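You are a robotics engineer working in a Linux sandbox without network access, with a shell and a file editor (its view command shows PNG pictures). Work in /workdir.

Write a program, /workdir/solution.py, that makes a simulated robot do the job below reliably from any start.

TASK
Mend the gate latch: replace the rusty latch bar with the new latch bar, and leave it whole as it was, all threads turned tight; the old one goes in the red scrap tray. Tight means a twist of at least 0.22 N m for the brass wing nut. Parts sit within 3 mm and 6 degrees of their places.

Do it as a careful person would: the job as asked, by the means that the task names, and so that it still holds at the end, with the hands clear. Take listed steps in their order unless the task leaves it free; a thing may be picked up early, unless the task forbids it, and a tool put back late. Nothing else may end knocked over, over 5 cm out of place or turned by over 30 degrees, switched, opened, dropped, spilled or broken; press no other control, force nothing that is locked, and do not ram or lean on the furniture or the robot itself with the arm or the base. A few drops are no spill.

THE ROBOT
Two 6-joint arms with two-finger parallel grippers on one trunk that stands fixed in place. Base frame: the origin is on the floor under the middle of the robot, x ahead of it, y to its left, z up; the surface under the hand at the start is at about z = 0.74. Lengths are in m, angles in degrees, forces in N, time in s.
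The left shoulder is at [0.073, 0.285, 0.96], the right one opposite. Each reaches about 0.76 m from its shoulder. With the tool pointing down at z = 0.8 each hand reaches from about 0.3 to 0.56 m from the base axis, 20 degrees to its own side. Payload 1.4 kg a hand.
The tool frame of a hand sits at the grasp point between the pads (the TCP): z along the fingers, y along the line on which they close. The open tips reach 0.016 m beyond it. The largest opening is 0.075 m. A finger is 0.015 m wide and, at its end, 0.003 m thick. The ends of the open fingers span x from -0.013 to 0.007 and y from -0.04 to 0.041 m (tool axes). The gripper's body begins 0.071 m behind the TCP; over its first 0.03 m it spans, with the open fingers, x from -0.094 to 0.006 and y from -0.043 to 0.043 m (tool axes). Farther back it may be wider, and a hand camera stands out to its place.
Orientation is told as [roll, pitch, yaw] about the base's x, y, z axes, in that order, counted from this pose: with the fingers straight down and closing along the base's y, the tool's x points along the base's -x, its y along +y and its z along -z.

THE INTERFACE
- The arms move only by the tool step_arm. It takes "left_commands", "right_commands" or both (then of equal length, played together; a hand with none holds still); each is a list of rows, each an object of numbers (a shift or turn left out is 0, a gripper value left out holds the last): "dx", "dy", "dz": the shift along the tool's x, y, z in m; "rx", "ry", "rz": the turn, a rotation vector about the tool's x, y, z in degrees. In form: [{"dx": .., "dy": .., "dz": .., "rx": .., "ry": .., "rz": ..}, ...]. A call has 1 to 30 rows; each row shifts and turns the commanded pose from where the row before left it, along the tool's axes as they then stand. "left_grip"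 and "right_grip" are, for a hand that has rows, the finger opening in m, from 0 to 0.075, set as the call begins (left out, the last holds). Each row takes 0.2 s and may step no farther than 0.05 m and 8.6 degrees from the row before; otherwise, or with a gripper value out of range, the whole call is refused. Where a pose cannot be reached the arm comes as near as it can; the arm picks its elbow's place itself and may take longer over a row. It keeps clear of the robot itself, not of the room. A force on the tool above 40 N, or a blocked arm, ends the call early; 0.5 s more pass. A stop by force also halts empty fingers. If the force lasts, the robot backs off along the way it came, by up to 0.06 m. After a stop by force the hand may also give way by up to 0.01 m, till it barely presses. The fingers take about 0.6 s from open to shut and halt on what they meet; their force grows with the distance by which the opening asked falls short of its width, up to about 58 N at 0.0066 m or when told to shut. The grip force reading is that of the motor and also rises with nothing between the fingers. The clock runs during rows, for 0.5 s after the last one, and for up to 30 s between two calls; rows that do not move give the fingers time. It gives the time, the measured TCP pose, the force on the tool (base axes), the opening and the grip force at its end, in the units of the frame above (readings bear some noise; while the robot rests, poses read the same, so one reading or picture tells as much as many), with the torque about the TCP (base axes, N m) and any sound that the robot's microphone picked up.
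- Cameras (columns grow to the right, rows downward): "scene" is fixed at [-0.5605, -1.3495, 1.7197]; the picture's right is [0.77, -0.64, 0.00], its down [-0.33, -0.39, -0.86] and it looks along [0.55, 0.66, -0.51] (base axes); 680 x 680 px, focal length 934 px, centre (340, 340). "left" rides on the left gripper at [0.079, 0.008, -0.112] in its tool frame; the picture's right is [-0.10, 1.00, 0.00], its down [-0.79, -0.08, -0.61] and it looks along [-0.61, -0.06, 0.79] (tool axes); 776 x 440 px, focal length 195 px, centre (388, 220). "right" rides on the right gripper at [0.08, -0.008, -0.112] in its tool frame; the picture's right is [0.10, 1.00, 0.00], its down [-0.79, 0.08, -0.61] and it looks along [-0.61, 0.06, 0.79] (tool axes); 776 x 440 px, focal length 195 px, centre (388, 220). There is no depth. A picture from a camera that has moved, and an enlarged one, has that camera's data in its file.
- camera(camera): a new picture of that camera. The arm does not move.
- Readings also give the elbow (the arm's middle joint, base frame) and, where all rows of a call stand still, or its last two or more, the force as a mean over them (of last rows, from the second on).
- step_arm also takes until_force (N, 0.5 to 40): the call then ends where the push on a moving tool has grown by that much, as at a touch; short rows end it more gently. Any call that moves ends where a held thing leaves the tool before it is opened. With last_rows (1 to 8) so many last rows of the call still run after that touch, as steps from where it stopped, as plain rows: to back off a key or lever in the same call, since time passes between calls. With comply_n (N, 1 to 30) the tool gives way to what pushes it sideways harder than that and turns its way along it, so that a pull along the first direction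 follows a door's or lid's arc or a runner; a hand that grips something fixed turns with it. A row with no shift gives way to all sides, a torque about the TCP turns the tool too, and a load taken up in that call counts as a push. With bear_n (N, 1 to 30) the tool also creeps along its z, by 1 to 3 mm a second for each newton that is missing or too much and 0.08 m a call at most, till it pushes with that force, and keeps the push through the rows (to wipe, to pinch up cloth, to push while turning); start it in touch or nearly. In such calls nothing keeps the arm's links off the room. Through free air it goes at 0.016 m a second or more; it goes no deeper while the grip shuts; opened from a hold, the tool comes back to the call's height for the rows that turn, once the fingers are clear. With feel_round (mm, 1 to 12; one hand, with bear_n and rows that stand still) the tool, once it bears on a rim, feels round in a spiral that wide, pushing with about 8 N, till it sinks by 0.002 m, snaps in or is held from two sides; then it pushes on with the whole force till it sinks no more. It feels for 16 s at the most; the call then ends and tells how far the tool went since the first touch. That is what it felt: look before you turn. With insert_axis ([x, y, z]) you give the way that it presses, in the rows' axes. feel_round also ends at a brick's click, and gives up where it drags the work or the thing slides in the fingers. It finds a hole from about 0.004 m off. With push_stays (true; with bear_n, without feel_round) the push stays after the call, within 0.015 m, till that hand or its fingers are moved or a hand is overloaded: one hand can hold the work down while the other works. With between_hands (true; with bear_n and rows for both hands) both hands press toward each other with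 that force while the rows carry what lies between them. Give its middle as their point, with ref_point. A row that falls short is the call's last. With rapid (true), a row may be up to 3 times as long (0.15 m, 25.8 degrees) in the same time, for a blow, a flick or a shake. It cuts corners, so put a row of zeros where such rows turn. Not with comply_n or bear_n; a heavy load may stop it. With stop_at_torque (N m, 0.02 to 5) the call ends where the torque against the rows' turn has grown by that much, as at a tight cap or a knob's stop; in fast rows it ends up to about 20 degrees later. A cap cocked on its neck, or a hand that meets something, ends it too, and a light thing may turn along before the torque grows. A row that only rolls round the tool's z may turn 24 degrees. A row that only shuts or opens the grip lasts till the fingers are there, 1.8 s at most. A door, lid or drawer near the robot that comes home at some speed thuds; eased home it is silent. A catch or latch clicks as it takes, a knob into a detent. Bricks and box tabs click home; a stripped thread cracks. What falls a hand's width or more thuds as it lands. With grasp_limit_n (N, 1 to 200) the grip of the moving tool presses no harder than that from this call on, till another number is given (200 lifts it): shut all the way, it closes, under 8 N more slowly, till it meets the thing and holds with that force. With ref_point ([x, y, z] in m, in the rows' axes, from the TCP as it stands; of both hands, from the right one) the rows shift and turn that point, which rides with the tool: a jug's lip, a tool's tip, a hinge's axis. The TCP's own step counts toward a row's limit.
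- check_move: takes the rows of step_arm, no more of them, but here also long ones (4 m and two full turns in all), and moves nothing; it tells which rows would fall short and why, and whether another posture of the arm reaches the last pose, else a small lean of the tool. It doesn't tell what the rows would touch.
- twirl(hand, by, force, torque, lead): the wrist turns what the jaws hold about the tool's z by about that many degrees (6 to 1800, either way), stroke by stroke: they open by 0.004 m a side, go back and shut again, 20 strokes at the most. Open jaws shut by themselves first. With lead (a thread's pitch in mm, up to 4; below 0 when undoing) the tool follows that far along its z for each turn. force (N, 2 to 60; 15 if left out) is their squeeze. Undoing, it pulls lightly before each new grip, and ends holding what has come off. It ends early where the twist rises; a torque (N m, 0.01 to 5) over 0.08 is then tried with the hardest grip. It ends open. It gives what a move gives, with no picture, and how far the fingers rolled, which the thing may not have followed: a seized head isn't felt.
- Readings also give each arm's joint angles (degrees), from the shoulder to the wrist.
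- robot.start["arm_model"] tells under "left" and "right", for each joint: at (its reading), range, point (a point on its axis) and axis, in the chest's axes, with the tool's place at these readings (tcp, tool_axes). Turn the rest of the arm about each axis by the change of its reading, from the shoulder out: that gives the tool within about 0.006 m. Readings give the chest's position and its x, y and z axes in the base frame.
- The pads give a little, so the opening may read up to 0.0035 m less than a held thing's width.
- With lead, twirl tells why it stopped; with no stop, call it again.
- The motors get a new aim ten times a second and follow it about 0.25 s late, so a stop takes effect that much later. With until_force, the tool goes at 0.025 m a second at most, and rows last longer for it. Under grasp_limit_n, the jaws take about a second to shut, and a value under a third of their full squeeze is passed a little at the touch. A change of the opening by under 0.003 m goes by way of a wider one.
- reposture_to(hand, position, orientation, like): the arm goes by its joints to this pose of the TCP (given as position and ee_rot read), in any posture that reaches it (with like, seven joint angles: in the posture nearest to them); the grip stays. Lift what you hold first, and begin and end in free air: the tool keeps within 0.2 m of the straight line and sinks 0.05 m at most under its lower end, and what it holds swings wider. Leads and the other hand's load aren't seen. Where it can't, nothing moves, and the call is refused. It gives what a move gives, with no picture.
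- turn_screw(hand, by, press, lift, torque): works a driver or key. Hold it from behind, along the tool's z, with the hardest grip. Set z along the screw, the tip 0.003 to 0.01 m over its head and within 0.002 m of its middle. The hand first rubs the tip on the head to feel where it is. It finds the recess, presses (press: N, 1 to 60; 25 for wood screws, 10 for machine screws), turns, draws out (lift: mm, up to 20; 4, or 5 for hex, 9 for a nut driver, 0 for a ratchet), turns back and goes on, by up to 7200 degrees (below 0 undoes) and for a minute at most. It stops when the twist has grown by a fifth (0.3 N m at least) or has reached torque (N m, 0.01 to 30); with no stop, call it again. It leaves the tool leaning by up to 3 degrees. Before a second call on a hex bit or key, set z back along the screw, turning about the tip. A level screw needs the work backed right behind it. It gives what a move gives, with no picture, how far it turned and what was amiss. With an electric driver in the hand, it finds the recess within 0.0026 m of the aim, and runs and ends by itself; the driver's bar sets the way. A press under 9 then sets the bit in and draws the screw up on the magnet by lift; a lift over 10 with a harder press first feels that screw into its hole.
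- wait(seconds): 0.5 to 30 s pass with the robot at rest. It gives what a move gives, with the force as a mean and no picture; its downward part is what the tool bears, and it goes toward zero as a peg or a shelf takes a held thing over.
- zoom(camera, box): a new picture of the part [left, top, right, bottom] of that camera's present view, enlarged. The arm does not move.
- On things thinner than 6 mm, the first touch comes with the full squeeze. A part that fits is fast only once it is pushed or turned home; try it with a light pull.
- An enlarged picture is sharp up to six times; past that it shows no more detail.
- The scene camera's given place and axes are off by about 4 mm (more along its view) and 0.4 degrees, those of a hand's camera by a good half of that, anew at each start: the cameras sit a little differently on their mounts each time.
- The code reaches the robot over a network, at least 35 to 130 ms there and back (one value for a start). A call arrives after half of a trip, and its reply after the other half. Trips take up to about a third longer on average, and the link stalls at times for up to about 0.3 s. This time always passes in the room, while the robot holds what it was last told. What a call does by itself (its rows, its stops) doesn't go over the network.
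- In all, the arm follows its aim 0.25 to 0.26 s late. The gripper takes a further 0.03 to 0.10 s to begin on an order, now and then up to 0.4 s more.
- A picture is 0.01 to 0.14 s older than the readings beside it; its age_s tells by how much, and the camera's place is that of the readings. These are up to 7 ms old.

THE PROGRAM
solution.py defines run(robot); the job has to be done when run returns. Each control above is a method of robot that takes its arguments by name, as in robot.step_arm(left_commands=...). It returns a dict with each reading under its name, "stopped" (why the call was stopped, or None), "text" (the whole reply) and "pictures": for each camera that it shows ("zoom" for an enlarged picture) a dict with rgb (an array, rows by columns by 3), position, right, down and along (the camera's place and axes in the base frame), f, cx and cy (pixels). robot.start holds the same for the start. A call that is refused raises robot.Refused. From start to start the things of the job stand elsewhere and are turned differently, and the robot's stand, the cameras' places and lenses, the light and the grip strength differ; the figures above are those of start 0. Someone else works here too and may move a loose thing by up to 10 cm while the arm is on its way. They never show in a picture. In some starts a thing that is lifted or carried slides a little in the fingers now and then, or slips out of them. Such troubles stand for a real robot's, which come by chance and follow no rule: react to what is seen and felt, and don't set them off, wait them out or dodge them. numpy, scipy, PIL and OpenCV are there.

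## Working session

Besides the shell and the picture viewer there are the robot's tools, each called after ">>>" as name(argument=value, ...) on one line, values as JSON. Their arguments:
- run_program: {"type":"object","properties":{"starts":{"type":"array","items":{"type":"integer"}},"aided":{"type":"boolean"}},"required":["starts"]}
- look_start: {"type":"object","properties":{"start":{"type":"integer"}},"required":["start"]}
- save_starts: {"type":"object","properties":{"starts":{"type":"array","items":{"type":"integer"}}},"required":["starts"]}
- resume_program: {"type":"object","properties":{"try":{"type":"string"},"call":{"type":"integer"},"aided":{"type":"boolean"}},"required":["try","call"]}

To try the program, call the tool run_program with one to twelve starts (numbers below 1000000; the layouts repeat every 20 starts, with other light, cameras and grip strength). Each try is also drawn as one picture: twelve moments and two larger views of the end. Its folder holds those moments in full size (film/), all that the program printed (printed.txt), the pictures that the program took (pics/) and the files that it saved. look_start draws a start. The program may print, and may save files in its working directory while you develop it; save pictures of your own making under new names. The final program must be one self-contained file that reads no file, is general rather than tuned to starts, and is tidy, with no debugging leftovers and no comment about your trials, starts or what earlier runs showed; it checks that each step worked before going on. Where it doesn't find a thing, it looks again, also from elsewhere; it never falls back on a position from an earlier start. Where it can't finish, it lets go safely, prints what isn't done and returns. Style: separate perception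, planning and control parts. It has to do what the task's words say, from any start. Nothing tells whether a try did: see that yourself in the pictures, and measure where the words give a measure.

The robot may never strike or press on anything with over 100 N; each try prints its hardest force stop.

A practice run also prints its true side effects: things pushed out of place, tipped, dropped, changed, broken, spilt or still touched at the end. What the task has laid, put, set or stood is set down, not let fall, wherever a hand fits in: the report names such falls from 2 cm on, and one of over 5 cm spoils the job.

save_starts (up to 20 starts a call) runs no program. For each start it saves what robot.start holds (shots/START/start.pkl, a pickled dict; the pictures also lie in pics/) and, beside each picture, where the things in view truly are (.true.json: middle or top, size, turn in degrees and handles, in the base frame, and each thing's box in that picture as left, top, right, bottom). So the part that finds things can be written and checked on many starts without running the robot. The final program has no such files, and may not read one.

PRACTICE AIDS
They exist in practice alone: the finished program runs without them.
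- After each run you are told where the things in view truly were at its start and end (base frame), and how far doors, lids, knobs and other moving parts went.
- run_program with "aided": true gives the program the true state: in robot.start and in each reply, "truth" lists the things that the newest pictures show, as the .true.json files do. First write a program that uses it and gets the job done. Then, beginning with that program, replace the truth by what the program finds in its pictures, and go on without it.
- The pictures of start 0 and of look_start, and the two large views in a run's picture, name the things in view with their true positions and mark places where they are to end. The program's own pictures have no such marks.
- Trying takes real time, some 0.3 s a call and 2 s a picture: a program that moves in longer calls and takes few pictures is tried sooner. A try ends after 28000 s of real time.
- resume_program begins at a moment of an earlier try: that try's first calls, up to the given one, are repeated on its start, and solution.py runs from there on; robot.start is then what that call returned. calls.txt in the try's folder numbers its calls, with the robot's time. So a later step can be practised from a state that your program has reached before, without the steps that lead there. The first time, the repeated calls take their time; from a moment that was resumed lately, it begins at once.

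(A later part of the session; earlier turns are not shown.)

```bash
cd /workdir && cat src/f_plan.py src/g_arm.py
```

```text
# ======================================================================================
# Planning
# ======================================================================================


class Trouble(Exception):
    """A step did not work."""


def hand_angles(pose):
    """Roll, lean and yaw of a tool pose."""
    (xx, _, _), (yx, _, _), (zx, zy, zz) = np.moveaxis(pose @ FINGERS_DOWN, (-2, -1), (0, 1))[:3, :3]
    return np.stack([np.arctan2(zy, zz), np.arctan2(-zx, np.hypot(xx, yx)),
                     np.arctan2(yx, xx)], axis=-1) / DEG


def hand_pose(position, angles):
    rotation = Rotation.from_euler("xyz", angles, degrees=True).as_matrix()
    return frame(rotation, position) @ FINGERS_DOWN


def interpolate(poses, stride=0.03, swing=6.5):
    """Evenly spaced tool poses after the first; a level load stays level between them."""
    path = []
    for start, end in zip(poses, poses[1:]):
        way, angles = end[:3, 3] - start[:3, 3], hand_angles(start)
        change = hand_angles(end) - angles
        count = int(max(np.linalg.norm(way) / stride, np.linalg.norm(change) / swing)) + 1
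        path += [hand_pose(start[:3, 3] + share * way, angles + share * change)
                 for share in np.arange(1, count + 1) / count]
    return path


def crowding(room):
    """The cost of having less than ample room."""
    return 12 * np.maximum(0.0, 1 - room) ** 2


def awkwardness(poses):
    """The cost of having the hand turned and tilted."""
    angles = hand_angles(poses)
    cost = np.sum((angles / (25, 28, 130)) ** 2, axis=-1)
    return np.where(poses[..., 2, 2] < -0.3, cost, np.inf)


def cheapest(plans):
    return min(plans, key=lambda plan: plan.cost, default=None)


@dataclass
class Transfer:
    """How one arm takes a part and where it puts it."""

    arm: "Arm"
    grasp: Grasp
    target: np.ndarray
    cost: float


@dataclass
class Turning:
    """How one arm works a nut: by strokes of period degrees, between two yaws over the seat."""

    arm: "Arm"
    lean: float
    low: float
    high: float
    period: float
    cost: float


class Planner:
    """Chooses arms, grasps and ways that keep clear of the room and of the robot itself."""

    RESTS = {"left": hand_pose((0.26, 0.32, 0.95), (0, 0, 0)),
             "right": hand_pose((0.24, -0.52, 0.95), (0, 0, -45))}
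    LOOKOUTS = [hand_pose((0.28, y, 0.955), (0, 0, yaw))
                for y, yaw in ((-0.15, 0), (-0.35, 25), (0.0, -25))]
    GUARDED_SHELF = (-1, -0.432, 0.793), (0.1336, 0.432, 0.854)
    GUARD = 28 * MM
    HOVER = 32 * MM
    LEAST_ROOM = -0.15
    ROUND_THE_WINGS = 46 * MM

    def __init__(self, scene, arms):
        self.scene, self.arms = scene, arms
        self.active = arms["right"]

    def room(self, arm, poses, opening, part=None, in_hand=None):
        """For each tool pose, the room that is left: 1 is ample and 0 is a touch.

        The fingers may touch part; with in_hand it is carried and has to keep clear as well."""
        poses, scene, kinematics = np.array(poses), self.scene, arm.kinematics
        joints, reached = arm.solve(poses)
        readings = joints - scene.calibration.offset(arm.side)
        low, high = kinematics.limits
        centres, radii = kinematics.balls(joints, opening)
        read_centres, _ = kinematics.balls(readings, opening)
        upper_arm = np.linspace(*np.moveaxis(kinematics.chain(joints)[1][:, 1:3], 1, 0), 12, axis=1)
        shares = [np.where(reached, 1.0, -1.0),
                  np.minimum(readings - low, high - readings) / (8 * DEG),
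                  (165 - np.abs(hand_angles(poses)[:, 2])) / 5,
                  (box_distance(read_centres, *self.GUARDED_SHELF) - radii - self.GUARD) / 0.01,
                  (np.linalg.norm(upper_arm - centres[:, :1], axis=2) - 0.07) / 0.02]
        centres = apply(scene.calibration.stand(arm.side), centres)
        fine = on_both_fingers(poses, [(6, 1, 16), (-6, 1, 16), (5, 5, 3), (-18, 2, 3), (5, 8, -11),
                                       (-30, 2, -11), (-38, 3, -34), (-100, 25, -64)], opening)
        fine = np.concatenate([fine, centres[:, :1] - (0, 0, 0.035)], axis=1)
        shares.append((fine[..., 2] - TABLE + 3 * MM) / (3 * MM))
        if in_hand is not None:
            load = apply(poses @ in_hand, part.kind.solid.extremes)
            fine, centres = (np.concatenate([points, load], axis=1) for points in (fine, centres))
            radii = np.r_[radii, np.zeros(load.shape[1])]
        shares.append((box_distance(centres, SHELF.low, SHELF.high) - radii) / 0.012)
        shares += self._room_round(arm, centres, radii)
        for solid, pose in scene.bodies(part):
            local = apply(inverse(pose), fine)
            gaps = box_distance(local, solid.low, solid.high)
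            near = gaps < 3 * MM
            if near.any():
                gaps[near] = solid.distance(local[near])
                shares.append((gaps + MM) / (3 * MM))
        room = np.min([share.reshape(len(poses), -1).min(axis=1) for share in shares], axis=0)
        return np.clip(room, -2, 1)

    def _room_round(self, arm, centres, radii):
        """The room that balls have to the resting arm, the leaflet and the wall behind it."""
        other, = (each for each in self.arms.values() if each is not arm)
        rest, _ = other.kinematics.solve(self.RESTS[other.side][None])
        joints = other.kinematics.chain(rest[0])[1]
        spine = np.r_[np.linspace(joints[:3], joints[1:4], 6).reshape(-1, 3),
                      other.kinematics.balls(rest, 0.0)[0][0]]
        gaps = np.linalg.norm(centres[..., None, :] - spine, axis=-1).min(axis=-1)
        shares = [(gaps - radii - 0.055) / 0.025]
        leaflet = self.scene.leaflet.pose
        if leaflet is not None:
            face = leaflet @ shift(y=-55 * MM) @ turn(x=-13.6)
            gaps = box_distance(apply(inverse(face), centres), (-0.21, 0, -1), (0.21, 1, 0.306))
            wall = leaflet[0, 3] + 0.075
            shares += [(gaps - radii) / 0.022, (wall - centres[..., 0] - radii) / 0.01]
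        return shares

    def shading(self, arm, poses, part=None, point=None, width=0.04):
        """The cost of having the shelf or a bar's knob near the camera's line of sight.

        The camera looks at the fingertips and at part, or else at point and so wide round it."""
        poses, shares = np.array(poses), np.linspace(0.1, 0.85, 16)[:, None]
        ends = apply(poses, [(0, 0, FINGERTIP)]) if point is None else point
        eyes = apply(poses, [arm.given_mount[:3, 3]])
        line = eyes + shares * (ends - eyes)
        clear = [box_distance(line, SHELF.low, SHELF.high) / width]
        clear += [(np.linalg.norm(line - apply(bar.pose, KNOB), axis=-1) - 13 * MM) / 0.02
                  for bar in (self.scene.rusty_bar, self.scene.new_bar)
                  if bar is not part and bar.pose is not None and point is None]
        return 0.7 * crowding(np.min(clear / shares.T, axis=(0, 2)).clip(0))

    def _dislike(self, arm):
        return 0.5 * (arm is not self.active)

    def route(self, arm, start, goal, opening, part=None, in_hand=None):
        """Waypoints up, across and down, as low and as straight as there is room, and that room.

        A load that lies partly under the robot's shelf is first drawn out from there."""
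        def lifted(pose, level):
            lowest = apply(pose, [(0, 0, FINGERTIP)])[:, 2]
            if in_hand is not None:
                lowest = np.r_[lowest, apply(pose @ in_hand, part.kind.solid.extremes)[:, 2]]
            return raised(pose, max(0.0, level - lowest.min()))

        def room_along(way):
            poses = np.array(interpolate(way, 0.012, 6))
            return self.room(arm, np.r_[poses, raised(poses, -8 * MM)], opening, part, in_hand).min()

        def worth_of(sidestep):
            aside = shift(*sidestep) @ start
            poses = interpolate([start, aside, raised(aside, 0.08)], 0.008)
            return self.room(arm, poses, opening, part, in_hand).min() - 4 * np.hypot(*sidestep)

        way_out = []
        if in_hand is not None and (start @ in_hand)[2, 3] < TABLE + 0.025:
            start = lifted(start, TABLE + 0.012)
            if worth_of((0, 0)) < 0.8:
                sidesteps = itertools.product(np.arange(6) * 0.02, np.arange(-3, 3) * 0.02)
                way_out = [start, shift(*max(sidesteps, key=worth_of)) @ start]
                start = way_out[-1]
        detours = [None] + sorted(itertools.product((-0.06, -0.03, 0, 0.03, 0.06),
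                                                    (-0.12, 0, 0.12), (0.5, 0.15, 0.85)),
                                  key=lambda detour: np.hypot(*detour[:2]))
        ends = [lifted(pose, TABLE + 0.1) for pose in (start, goal)]
        enough = min(0.95, self.room(arm, ends, opening, part, in_hand).min() - 0.15)
        best = None, -np.inf
        for detour, level in itertools.product(detours, TABLE + np.array([0.078, 0.1, 0.14])):
            way = [lifted(start, level), lifted(goal, level)]
            if detour:
                angles = hand_angles(np.array(way))
                way.insert(1, hand_pose((way[0] + way[1])[:3, 3] / 2 + (*detour[:2], 0),
                                        angles[0] + detour[2] * (angles[1] - angles[0])))
            best = max(best, (way_out + way, room_along(way)), key=lambda entry: entry[1])
            if best[1] >= enough:
                break
        return best

    def vantage(self, point, arms=None, yaw=0.0, height=0.9):
        """An arm, and a pose from which it overlooks a point; without room, it stays."""
        choices = []
        changes = np.array(list(itertools.product(np.arange(-8, 5) * 0.025, np.arange(-3, 4) * 0.05,
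                                                  (0, -12, -24), {0.0, -yaw})))
        for arm in arms or self.arms.values():
            poses = [hand_pose((point[0] + x, point[1] + y, height), (0, lean, yaw + twist))
                     for x, y, lean, twist in changes]
            off_aim = changes - np.outer(changes[:, 2], (0.003, 0, 0, 0))
            costs = (np.sum((off_aim / (0.08, 0.12, 30, 60)) ** 2, axis=1) + self._dislike(arm)
                     + self.shading(arm, poses, point=point, width=0.08))
            room = self.room(arm, poses, 0.075)
            costs = np.where(room > 0, costs + 3 * crowding(room), np.inf)
            choices.append((costs.min(), arm, poses[costs.argmin()]))
        cost, arm, pose = min(choices, key=lambda choice: choice[0])
        return arm, pose if cost < np.inf else arm.aim

    def turning(self, nut):
        """The best way to work a nut on its stud."""
        seat, plans = self.scene.seat(nut), []
        yaws = np.arange(-160, 161, 4) - yaw_of(seat)
        for arm, lean in itertools.product(self.arms.values(), LEANS):
            poses = np.array([seat @ nut_grasp(yaw, lean).pose for yaw in yaws])
            room = np.minimum(*(self.room(arm, raised(poses, height), self.ROUND_THE_WINGS, nut)
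                                for height in (0.0, 12 * MM)))
            shading = self.shading(arm, poses)
            for period, extra in ((180, 0.0), (90, 2.5)):
                count = period // 4 + 3
                for first in range(len(yaws) - count):
                    window = slice(first, first + count)
                    middle = yaws[window].mean() + yaw_of(seat)
                    cost = (crowding(room[window].min()) + self._dislike(arm) + extra
                            + shading[window].max() + (lean / 20) ** 2 + (middle / 150) ** 2)
                    if room[window].min() > self.LEAST_ROOM:
                        plans.append(Turning(arm, lean, *yaws[window][[0, -1]], period, cost))
        return cheapest(plans)

    def transfer(self, part, targets, arms=None, grasps=None):
        """The best way to bring a part to one of some targets, each given with a cost."""
        plans = [plan for arm in arms or self.arms.values()
                 for plan in self._transfers(arm, part, targets, grasps or part.kind.grasps)]
        plans = sorted(plans, key=lambda plan: plan.cost)[:8]
        for count, plan in enumerate(plans, 1):
            tool = plan.grasp.pose
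            _, room = self.route(plan.arm, part.pose @ tool, plan.target @ tool, plan.grasp.width,
                                 part, inverse(tool))
            plan.cost += 0.5 * crowding(room)
            if room > 0.6:
                return cheapest(plans[:count])
        return cheapest(plans)

    def _transfers(self, arm, part, targets, grasps):
        """Ways for one arm that have room at both ends; the most promising are tried first."""
        if not targets:
            return []
        tools = np.array([grasp.pose for grasp in grasps])
        goals, extras = (np.array(column) for column in zip(*targets))
        taking = self._dislike(arm) + np.array([grasp.dislike for grasp in grasps])
        if arm.held is not part:
            taking += awkwardness(part.pose @ tools)
            taking += self._handling(arm, part, part.pose @ tools, grasps, beside=None)
        passing = apply(goals, part.kind.solid.extremes)
        passing[..., 2] = SHELF.low[2]
        extras = extras + crowding(box_distance(passing, SHELF.low, SHELF.high).min(axis=1) / 0.012)
        least = taking + extras[:, None] + awkwardness(goals[:, None] @ tools)
        order, plans = np.argsort(least, axis=None)[:min(1500, np.isfinite(least).sum())], []
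        for first in range(0, len(order), 100):
            where, how = np.unravel_index(order[first:first + 100], least.shape)
            if plans and cheapest(plans).cost <= least[where[0], how[0]]:
                break
            chosen = [grasps[index] for index in how]
            costs = self._handling(arm, part, goals[where] @ tools[how], chosen, beside=part)
            plans += [Transfer(arm, grasp, goal, cost) for grasp, goal, cost
                      in zip(chosen, goals[where], costs + least[where, how]) if cost < np.inf]
        return plans

    def _handling(self, arm, part, poses, grasps, beside):
        """The cost of gripping a part at some tool poses, and of coming or going with open hand.

        The open fingers have to keep clear of everything but beside."""
        shut, opened = np.transpose([(grasp.width, grasp.opening) for grasp in grasps])
        room = np.min([self.room(arm, poses, shut, part)]
                      + [self.room(arm, raised(poses, height), opened, beside)
                         for height in np.linspace(0, self.HOVER, 4)], axis=0)
        cost = crowding(room) + self.shading(arm, poses, part)
        return np.where(room > self.LEAST_ROOM, cost, np.inf)

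    def spots(self, part):
        """Where a part may be laid aside: on the board's wood or, a bar, on the table beside it."""
        if part.kind is STRAP:
            spots = [(146, 0, 0), (146, 0, 180), *itertools.product((-110, -40), (-48, 48), (-90, 90))]
        elif part.kind in (NUT, ROSETTE):
            yaws = range(0, 360, 30) if part.kind is NUT else (0,)
            spots = itertools.product((-140, -75, -10), (-48, 48), yaws)
        else:
            x, y = self.scene.tray.pose[0, 3], self.scene.board.pose[1, 3]
            return [planar(x + ahead, y - aside, TABLE, yaw) @ shift(-0.1) for ahead in (-0.04, 0.01)
                    for aside in (0.22, 0.28, 0.34) for yaw in range(0, 360, 30)]
        return [self.scene.board.pose @ planar(x * MM, y * MM, WOOD, yaw) for x, y, yaw in spots]

    def lies_aside(self, part):
        return tilt_of(part.pose) < 20 and min(apart(s, part.pose) for s in self.spots(part)) < 0.012

    def free_spots(self, part):
        """The spots where nothing else lies, the nearer to the part's seat the better."""
        scene, outline = self.scene, part.kind.solid.extremes
        taken = np.concatenate([apply(other.pose, other.kind.solid.extremes)
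                                for other in scene.parts if other is not part])
        taken = taken[taken[:, 2] < TABLE + WOOD + 6 * MM]
        return [(spot, 2 * apart(spot, scene.seat(part))) for spot in self.spots(part)
                if np.linalg.norm(apply(spot, outline)[:, None] - taken, axis=2).min(initial=1) > 0.02
                and scene.clearance(part, raised(spot, 6 * MM)) > 3 * MM]

    def tray_spots(self, bar):
        """Poses for a bar lengthwise on the tray's floor."""
        places = itertools.product((0.0, -0.009, 0.009), (0.0, -0.015, 0.015), (0, 180))
        return [(self.scene.tray.pose @ planar(x, y, TRAY_FLOOR, yaw)
                 @ shift(-bar.kind.solid.middle[0]), 30 * np.hypot(x, y)) for x, y, yaw in places]

    def righting_spots(self, part):
        """Poses for a part that lies on its side: upright, or so nearly that it tips upright.

        Failing that it is laid on its side again, with its top toward the robot."""
        targets, rolls = [], (0, 15, -15, 30, -30, 90, -90)
        for (spot, cost), roll in itertools.product(self.free_spots(part), rolls):
            pose = spot @ turn(x=roll)
            pose = raised(pose, spot[2, 3] - apply(pose, part.kind.solid.points)[:, 2].min())
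            cost += abs(roll) / 20 if abs(roll) < 45 else 16 + 2 * pose[0, 2]
            targets.append((pose, cost))
        return targets

    def relay_spots(self, part, onward):
        """Some free spots that a part can be brought to, from which onward() finds a transfer."""
        actual, spots, targets = part.pose, self.free_spots(part), []
        if self.transfer(part, spots):
            for part.pose, cost in spots[::1 + 4 * (len(spots) > 24)]:
                if plan := onward():
                    targets.append((part.pose, cost + 0.3 * plan.cost))
        part.pose = actual
        return targets
# ======================================================================================
# Control
# ======================================================================================


class Arm:
    """One arm, driven in true poses: it makes up for its readings' errors and its friction."""

    FRICTION = np.array([0.2, 0.6, 0.38, 0.22, 0.17, 0.22]) * DEG
    STIFFNESS = np.array([80.0, 80.0, 80.0, 10.0, 10.0, 10.0])
    PLAY = 0.15 * DEG
    ROW = ("dx", "dy", "dz", "rx", "ry", "rz")

    def __init__(self, robot, side, calibration):
        self.robot, self.side, self.calibration = robot, side, calibration
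        start = robot.start
        chest = frame(orthonormal(np.transpose(start["chest axes"])), start["chest position"])
        self.kinematics = Kinematics(start["arm_model"][side], chest)
        self._read(start)
        self.given_mount = inverse(self.read_pose) @ View(start["pictures"][side]).read_pose
        self.commanded = self.read_pose
        self.play, self.drive, self.sag = np.zeros(6), np.zeros(6), np.zeros(6)
        self.aim = self.pose
        self.held, self.in_hand, self.width = None, None, 0.0
        calibration.anchor(self)

    def _read(self, reply):
        def reading(name):
            return np.array(reply[f"{self.side}_{name}"], float)

        self.read_pose = hand_pose(reading("position"), reading("ee_rot"))
        listed = reading("joint angles")[Kinematics.JOINTS] * DEG
        self.joints, _ = self.kinematics.solve(self.read_pose, listed)
        self.opening = float(reading("opening"))
        self.force, self.torque = reading("wrist_force"), reading("ft_torque")

    @property
    def true_joints(self):
        return self.joints + self.calibration.joint_error(self.side, self.joints, self.play)

    @property
    def pose(self):
        return self.calibration.stand(self.side) @ self.kinematics.chain(self.true_joints)[0]

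    @property
    def hold(self):
        """The grasp in which the held part now is."""
        return Grasp(inverse(self.in_hand), self.width)

    @property
    def lag(self):
        """How far the hand is above its aim."""
        return self.pose[2, 3] - self.aim[2, 3]

    def solve(self, poses, joints=None):
        """True joint angles for true poses, and whether these are reached."""
        return self.kinematics.solve(inverse(self.calibration.stand(self.side)) @ poses, joints)

    def take_on(self, part):
        self.held, self.in_hand, self.width = part, inverse(self.pose) @ part.pose, self.opening

    def give_up(self):
        self.held, self.in_hand = None, None

    def _to_readings(self, true_joints, play):
        rough = true_joints - self.calibration.joint_error(self.side, true_joints, play)
        return true_joints - self.calibration.joint_error(self.side, rough, play)

    def _lead(self, joints):
        """How far the joints' aims have to lie beyond them, for friction and the load."""
        weight = self.held.kind.weight if self.held else 0.0
        lifting = weight * self.kinematics.forward(joints)[1][:, 2] / self.STIFFNESS
        return self.sag + lifting + self.FRICTION * self.drive

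    def _send(self, poses, grip=None):
        """Play commanded poses as one call."""
        rows, commanded = [], self.commanded
        for pose in poses:
            step = to_vector(inverse(commanded) @ pose)
            rows.append(np.r_[step[:3].round(4), (step[3:] / DEG).round(2)])
            commanded = commanded @ from_vector(rows[-1] * [1, 1, 1, DEG, DEG, DEG])
        call = {f"{self.side}_commands": [dict(zip(self.ROW, row.tolist())) for row in rows]}
        if np.any(np.linalg.norm(np.reshape(rows, (-1, 2, 3)), axis=2) > (0.049, 8.5)):
            call["rapid"] = True
        if grip is not None:
            call[f"{self.side}_grip"] = float(grip)
        try:
            before, reply = self.joints, self.robot.step_arm(**call)
        except self.robot.Refused as refusal:
            self.aim = self.pose
            raise Trouble(f"the {self.side} arm refused to move: {refusal}") from refusal
        self._read(reply)
        self.commanded = commanded
        self.play = np.clip(self.play + (self.joints - before) / self.PLAY, -1, 1)
        if self.held:
            self.held.pose = self.pose @ self.in_hand
        short = reply["stopped"] or "out of reach" in reply["text"]
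        if short:
            self.commanded, self.aim = self.read_pose, self.pose
        if self.held and (self.opening < 0.3 * self.width or "left the tool" in reply["text"]):
            name, self.aim = self.held.name, self.pose
            self.give_up()
            raise Trouble(f"the {name} has slipped out of the fingers")
        if short:
            raise Trouble(f"the {self.side} arm fell short: {reply['stopped'] or 'out of reach'}")

    def follow(self, poses, grip=None):
        """Run through true poses, one a row."""
        path, reached = self.solve(np.array([self.aim] + poses))
        if not reached.all():
            raise Trouble(f"the {self.side} arm cannot reach that far")
        play, commands = self.play, []
        for step, joints in zip(np.diff(path, axis=0), path[1:]):
            play = np.clip(play + step / self.PLAY, -1, 1)
            self.drive = np.clip(self.drive + step / self.PLAY, -1, 1)
            commands.append(self._to_readings(joints, play) + self._lead(joints))
        self.aim, commanded = poses[-1], self.kinematics.chain(np.array(commands))[0]
        for first in range(0, len(commanded), 30):
            self._send(commanded[first:first + 30], grip)
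        if len(poses) > 3:
            self.play = play

    def move(self, goals, grip=None, stride=0.03, swing=7.0):
        """Go along straight lines through free air, and learn how the joints sag."""
        self.follow(interpolate([self.aim] + goals, stride, swing), grip)
        aims, _ = self.kinematics.solve(self.commanded, self.joints)
        self.sag += 0.15 * np.clip(aims - self.joints - self._lead(self.joints), -DEG, DEG)

    def settle(self, goal, tolerance, points=((0.0, 0.0, 0.0),), tries=5):
        """Nudge the joints against their friction till some points of the tool are at goal."""
        def miss():
            gaps = (apply(goal, points) - apply(self.pose, points)) * [1, 1, 0.6]
            return np.linalg.norm(gaps, axis=1).max()

        target, _ = self.solve(goal, self.true_joints)
        self.aim, urge, last = goal, np.zeros(6), np.zeros(6)
        for _ in range(tries):
            if miss() < tolerance:
                break
            error = np.clip(target - self.true_joints, -2 * DEG, 2 * DEG)
            urge = np.clip(urge + 0.6 * error * (last != 0), -DEG, DEG)
            self.drive, last = np.tanh(error / self.PLAY), error
            aims = self.joints + error + urge + self._lead(self.joints)
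            self._send([self.kinematics.chain(aims)[0]])
        return miss()

    def grip(self, opening):
        self._send([self.commanded], opening)
```

```bash
cd /workdir && cat src/h_job.py
```

```text
class Worker:
    """Looking, taking and putting, with one arm at a time."""

    WIDE_OPEN = 0.075
    RUB = np.r_[circle(1.0 * MM, count=8), np.zeros((1, 2))]

    def __init__(self, robot):
        self.scene = Scene(robot)
        self.arms = {side: Arm(robot, side, self.scene.calibration) for side in Calibration.SIDES}
        self.planner = Planner(self.scene, self.arms)
        self.resting = set()
        self.lost = {self.scene.board}

    def travel(self, arm, goal, grip=None):
        """Bring a hand to a pose by a free way, after the other has made room."""
        for other in self.arms.values():
            if other is not arm:
                self.rest(other)
        self.resting.discard(arm)
        self.planner.active = arm
        self._go(arm, goal, grip)

    def rest(self, arm):
        if arm not in self.resting:
            self._go(arm, Planner.RESTS[arm.side])
            self.resting.add(arm)

    def _go(self, arm, goal, grip=None):
        change, way = difference(goal, arm.aim), []
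        if np.linalg.norm(change[:2]) > 0.012 or np.linalg.norm(change[3:]) > 8 * DEG:
            opening = grip or arm.opening
            way, _ = self.planner.route(arm, arm.aim, goal, opening, arm.held, arm.in_hand)
        if arm.held:
            arm.move(way + [goal], stride=0.015, swing=6)
        else:
            arm.move(way + [goal], grip, stride=0.035, swing=12)

    def look(self, arm, wide=False):
        """A picture, by which the arm is corrected if it is over the board."""
        scene = self.scene
        view = scene.picture(arm, wide)
        offset = np.abs(apply(inverse(scene.board.pose), arm.pose[:3, 3])[:2])
        if np.all(offset < (0.2, 0.13)) and not scene.align(arm, view):
            if np.all(offset < (0.15, 0.055)):
                self.lost.add(scene.board)
                raise Trouble("the latch board is not where it was")
        return view

    def overlook(self, point, arms=None, yaw=0.0, height=0.9):
        arm, pose = self.planner.vantage(point, arms, yaw, height)
        self.travel(arm, pose, self.WIDE_OPEN)
        return arm

    def find_board(self):
        """Look from high up for the board, and for the leaflet that stands behind it."""
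        scene, arm, best = self.scene, self.arms["right"], 0.65
        for lookout in [None] * (scene.board.pose is None) + Planner.LOOKOUTS:
            if lookout is not None:
                self.travel(arm, lookout, self.WIDE_OPEN)
            view = scene.picture(arm, wide=True)
            if (scene.board not in self.lost or scene.glimpse_board(view)) and scene.align(arm, view):
                self.lost.discard(scene.board)
                behind = shift(0.2) @ scene.board.pose
                best = max(best, scene.seek(view, scene.leaflet, behind, 0.2, best))
                if best > Scene.SURE:
                    break
        if scene.board in self.lost:
            raise Trouble("the latch board is nowhere to be seen")

    def find(self, thing):
        """Search for a thing where it was, from several sides, and then all over the table."""
        scene, best = self.scene, 0.0
        if thing is scene.board:
            return self.find_board()
        near = [] if thing.pose is None else [(thing.middle, yaw) for yaw in (0, 70, -70)]
        anywhere = [(scene.board.middle + (x, y, 0), 0)
                    for x in (0, 0.12, -0.1) for y in (0, -0.3, 0.27, -0.15, 0.14)]
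        for count, (point, yaw) in enumerate(near + anywhere, 1):
            arm = self.overlook(point, yaw=yaw)
            for wide in (False, True):
                view, least = self.look(arm, wide), max(best, Scene.LIKELY)
                best = max(best, scene.seek(view, thing, shift(*point), 0.15 + 0.15 * wide, least))
                if best > Scene.SURE or (best and wide and count >= len(near)):
                    return self.lost.discard(thing)
        raise Trouble(f"the {thing.name} is nowhere to be seen")

    def hover(self, arm, part, grasp, opening):
        """Go over a part and measure it. Tells whether it lies much as it was thought to."""
        thought = part.pose
        self.travel(arm, raised(thought @ grasp.pose, Planner.HOVER), opening)
        if not self.scene.measure(self.look(arm), part):
            raise Trouble(f"the {part.name} is not where it was")
        return apart(thought, part.pose, part.kind.solid.extremes) < 3 * part.kind.coarseness * MM

    def close_in(self, arm, part, grasp):
        """Lower the open fingers round a part that has just been measured, and shut them."""
        goal = part.pose @ grasp.pose
        arm.move([raised(goal, 22 * MM), goal], stride=0.008)
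        if arm.lag > 5 * MM or not self.scene.measure(self.look(arm), part, spread(1.5, 1, 1, 2)):
            raise Trouble(f"the {part.name} is not between the fingers")
        arm.settle(part.pose @ grasp.pose, 1.0 * MM, tries=3)
        self.shut(arm, part, grasp)

    def shut(self, arm, part, grasp):
        arm.grip(0.0)
        if not max(1 * MM, grasp.width - 4.5 * MM) < arm.opening < grasp.width + 2.5 * MM:
            raise Trouble(f"the fingers have not got the {part.name}")

    def grab(self, part, targets, arms=None, grasps=None):
        """Grip a part so that it can go to one of the targets(part), and return the plan.

        Where no one grasp serves, the part is first moved to a better place."""
        def onward():
            return self.planner.transfer(part, targets(part), arms, grasps)

        for _ in range(5):
            plan = direct = onward()
            if not direct:
                relays = self.planner.relay_spots(part, onward)
                plan = self.planner.transfer(part, relays)
            if not plan:
                raise Trouble(f"no arm has room to take the {part.name}")
            if self.hover(plan.arm, part, plan.grasp, plan.grasp.opening):
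                self.close_in(plan.arm, part, plan.grasp)
                plan.arm.take_on(part)
                if direct:
                    return plan
                self.lift(plan.arm)
                self.put(plan.arm, relays)
        raise Trouble(f"the {part.name} does not stay put")

    def lift(self, arm):
        """Raise the held part, straight off the studs if it is among them."""
        part = arm.held
        lowest = apply(part.pose, part.kind.solid.extremes)[:, 2].min() - TABLE
        top = raised(arm.aim, 12 * MM + max(0.0, STUD_TOP - lowest) * (lowest > WOOD + 5 * MM))
        for goal in interpolate([arm.aim, top], 0.02):
            arm.follow(interpolate([arm.aim, goal], 0.005))
            if arm.lag < -8 * MM:
                raise Trouble(f"the {part.name} is caught")
        self.check_hold(arm)

    def check_hold(self, arm):
        """Measure how the held part sits in the fingers."""
        if not self.scene.measure_held(self.look(arm), arm):
            raise Trouble(f"the {arm.held.name} has shifted in the fingers")
        arm.in_hand = inverse(arm.pose) @ arm.held.pose

    def bring(self, arm, targets, height):
        """Carry the held part to so high over the best of some targets, and return that."""
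        plan = self.planner.transfer(arm.held, targets, [arm], [arm.hold])
        if not plan:
            raise Trouble(f"there is no room to put the {arm.held.name} down")
        self.travel(arm, raised(plan.target @ arm.hold.pose, height))
        return plan.target

    def press_down(self, arm, goal, farthest=16):
        """Lower the hand to goal, and on till what it holds bears on something."""
        for depth in np.arange(3, farthest, 2) * MM:
            arm.follow(interpolate([arm.aim, raised(goal, -depth)], 0.003))
            if arm.lag > 2.2 * MM:
                return
        raise Trouble(f"the {arm.held.name} has not touched down")

    def let_go(self, arm, opening=None):
        """Open the fingers where they are and draw them up."""
        arm.give_up()
        arm.follow([arm.pose])
        arm.grip(opening or min(self.WIDE_OPEN, arm.opening + 12 * MM))
        arm.move([raised(arm.aim, np.clip(0.9 - arm.aim[2, 3], 0, Planner.HOVER))], stride=0.01)

    def put(self, arm, targets):
        """Set the held part down at the best of some targets, and see how it lies."""
        part, target = arm.held, self.bring(arm, targets, 12 * MM)
        with contextlib.suppress(Trouble):
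            self.check_hold(arm)
        self.press_down(arm, target @ arm.hold.pose)
        self.let_go(arm)
        view = self.look(arm)
        if not (self.scene.measure(view, part) or self.scene.seek(view, part, shift(*part.middle), 0.05)):
            raise Trouble(f"the {part.name} does not lie where it was put")

    def move_part(self, part, targets):
        arm = self.grab(part, targets).arm
        self.lift(arm)
        self.put(arm, targets(part))

    def over_seat(self, arm, height, yaw=0.0, aside=(0.0, 0.0)):
        """The tool's pose that has the held part so high over its seat."""
        return self.scene.seat(arm.held) @ planar(*aside, height, yaw) @ arm.hold.pose

    def need_room(self, arm, poses):
        if self.planner.room(arm, poses, arm.opening, arm.held).min() < -0.2:
            raise Trouble(f"the {arm.held.name} sits too far askew in the fingers")

    def work_down(self, arm, height, slack, yaw=0.0):
        """Lower the held part along its studs till it is within slack of a height over its seat.

        Where it sticks, it is rubbed round toward the studs' axes. Tells whether it got there."""
        part, scene = arm.held, self.scene
        holes, aside = np.array(part.kind.holes) * MM, np.zeros(2)
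        way = interpolate([arm.aim, self.over_seat(arm, height, yaw)], 1.5 * MM)
        for _ in range(6):
            self.need_room(arm, [raised(way[-1], slack)])
            arm.follow(way)
            self.check_hold(arm)
            seen = apply(scene.from_seat(part), holes)
            if scene.on_stud(part) and seen[:, 2].max() < height + slack:
                return True
            aside = np.clip(aside - 0.8 * seen[:, :2].mean(axis=0), -4 * MM, 4 * MM)
            way = [self.over_seat(arm, height, yaw, aside + step) for step in self.RUB]
        return False

    def thread_on(self, arm, sink, yaw=0.0):
        """Bring the held part's holes onto their studs, and so far below the tops of these."""
        part = arm.held
        mouth, holes = STUD_TOP - part.seat[2, 3], np.array(part.kind.holes) * MM
        self.need_room(arm, [self.over_seat(arm, mouth + 10 * MM, yaw)])
        self.travel(arm, self.over_seat(arm, mouth + 10 * MM, yaw))
        for _ in range(3):
            self.check_hold(arm)
            way = [self.over_seat(arm, mouth + height * MM, yaw) for height in (4, 2)]
            self.need_room(arm, way)
            arm.move(way, stride=0.004)
            self.check_hold(arm)
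            arm.settle(self.over_seat(arm, mouth + MM, yaw), 0.5 * MM, apply(arm.in_hand, holes))
            if self.work_down(arm, mouth - 5.5 * MM, 5.5 * MM - sink, yaw):
                return
            arm.move([raised(arm.aim, 15 * MM)], stride=0.004)
        raise Trouble(f"the {part.name} does not go onto its stud")

    def recover(self):
        """Set down whatever a hand still holds, let go and back off."""
        for arm in set(self.arms.values()) - self.resting:
            with contextlib.suppress(Trouble):
                if arm.held and not self.scene.on_stud(arm.held):
                    self.put(arm, self.planner.free_spots(arm.held))
                    continue
            with contextlib.suppress(Trouble):
                if arm.held:
                    self.press_down(arm, arm.aim, farthest=200)
            with contextlib.suppress(Trouble):
                self.let_go(arm)
```

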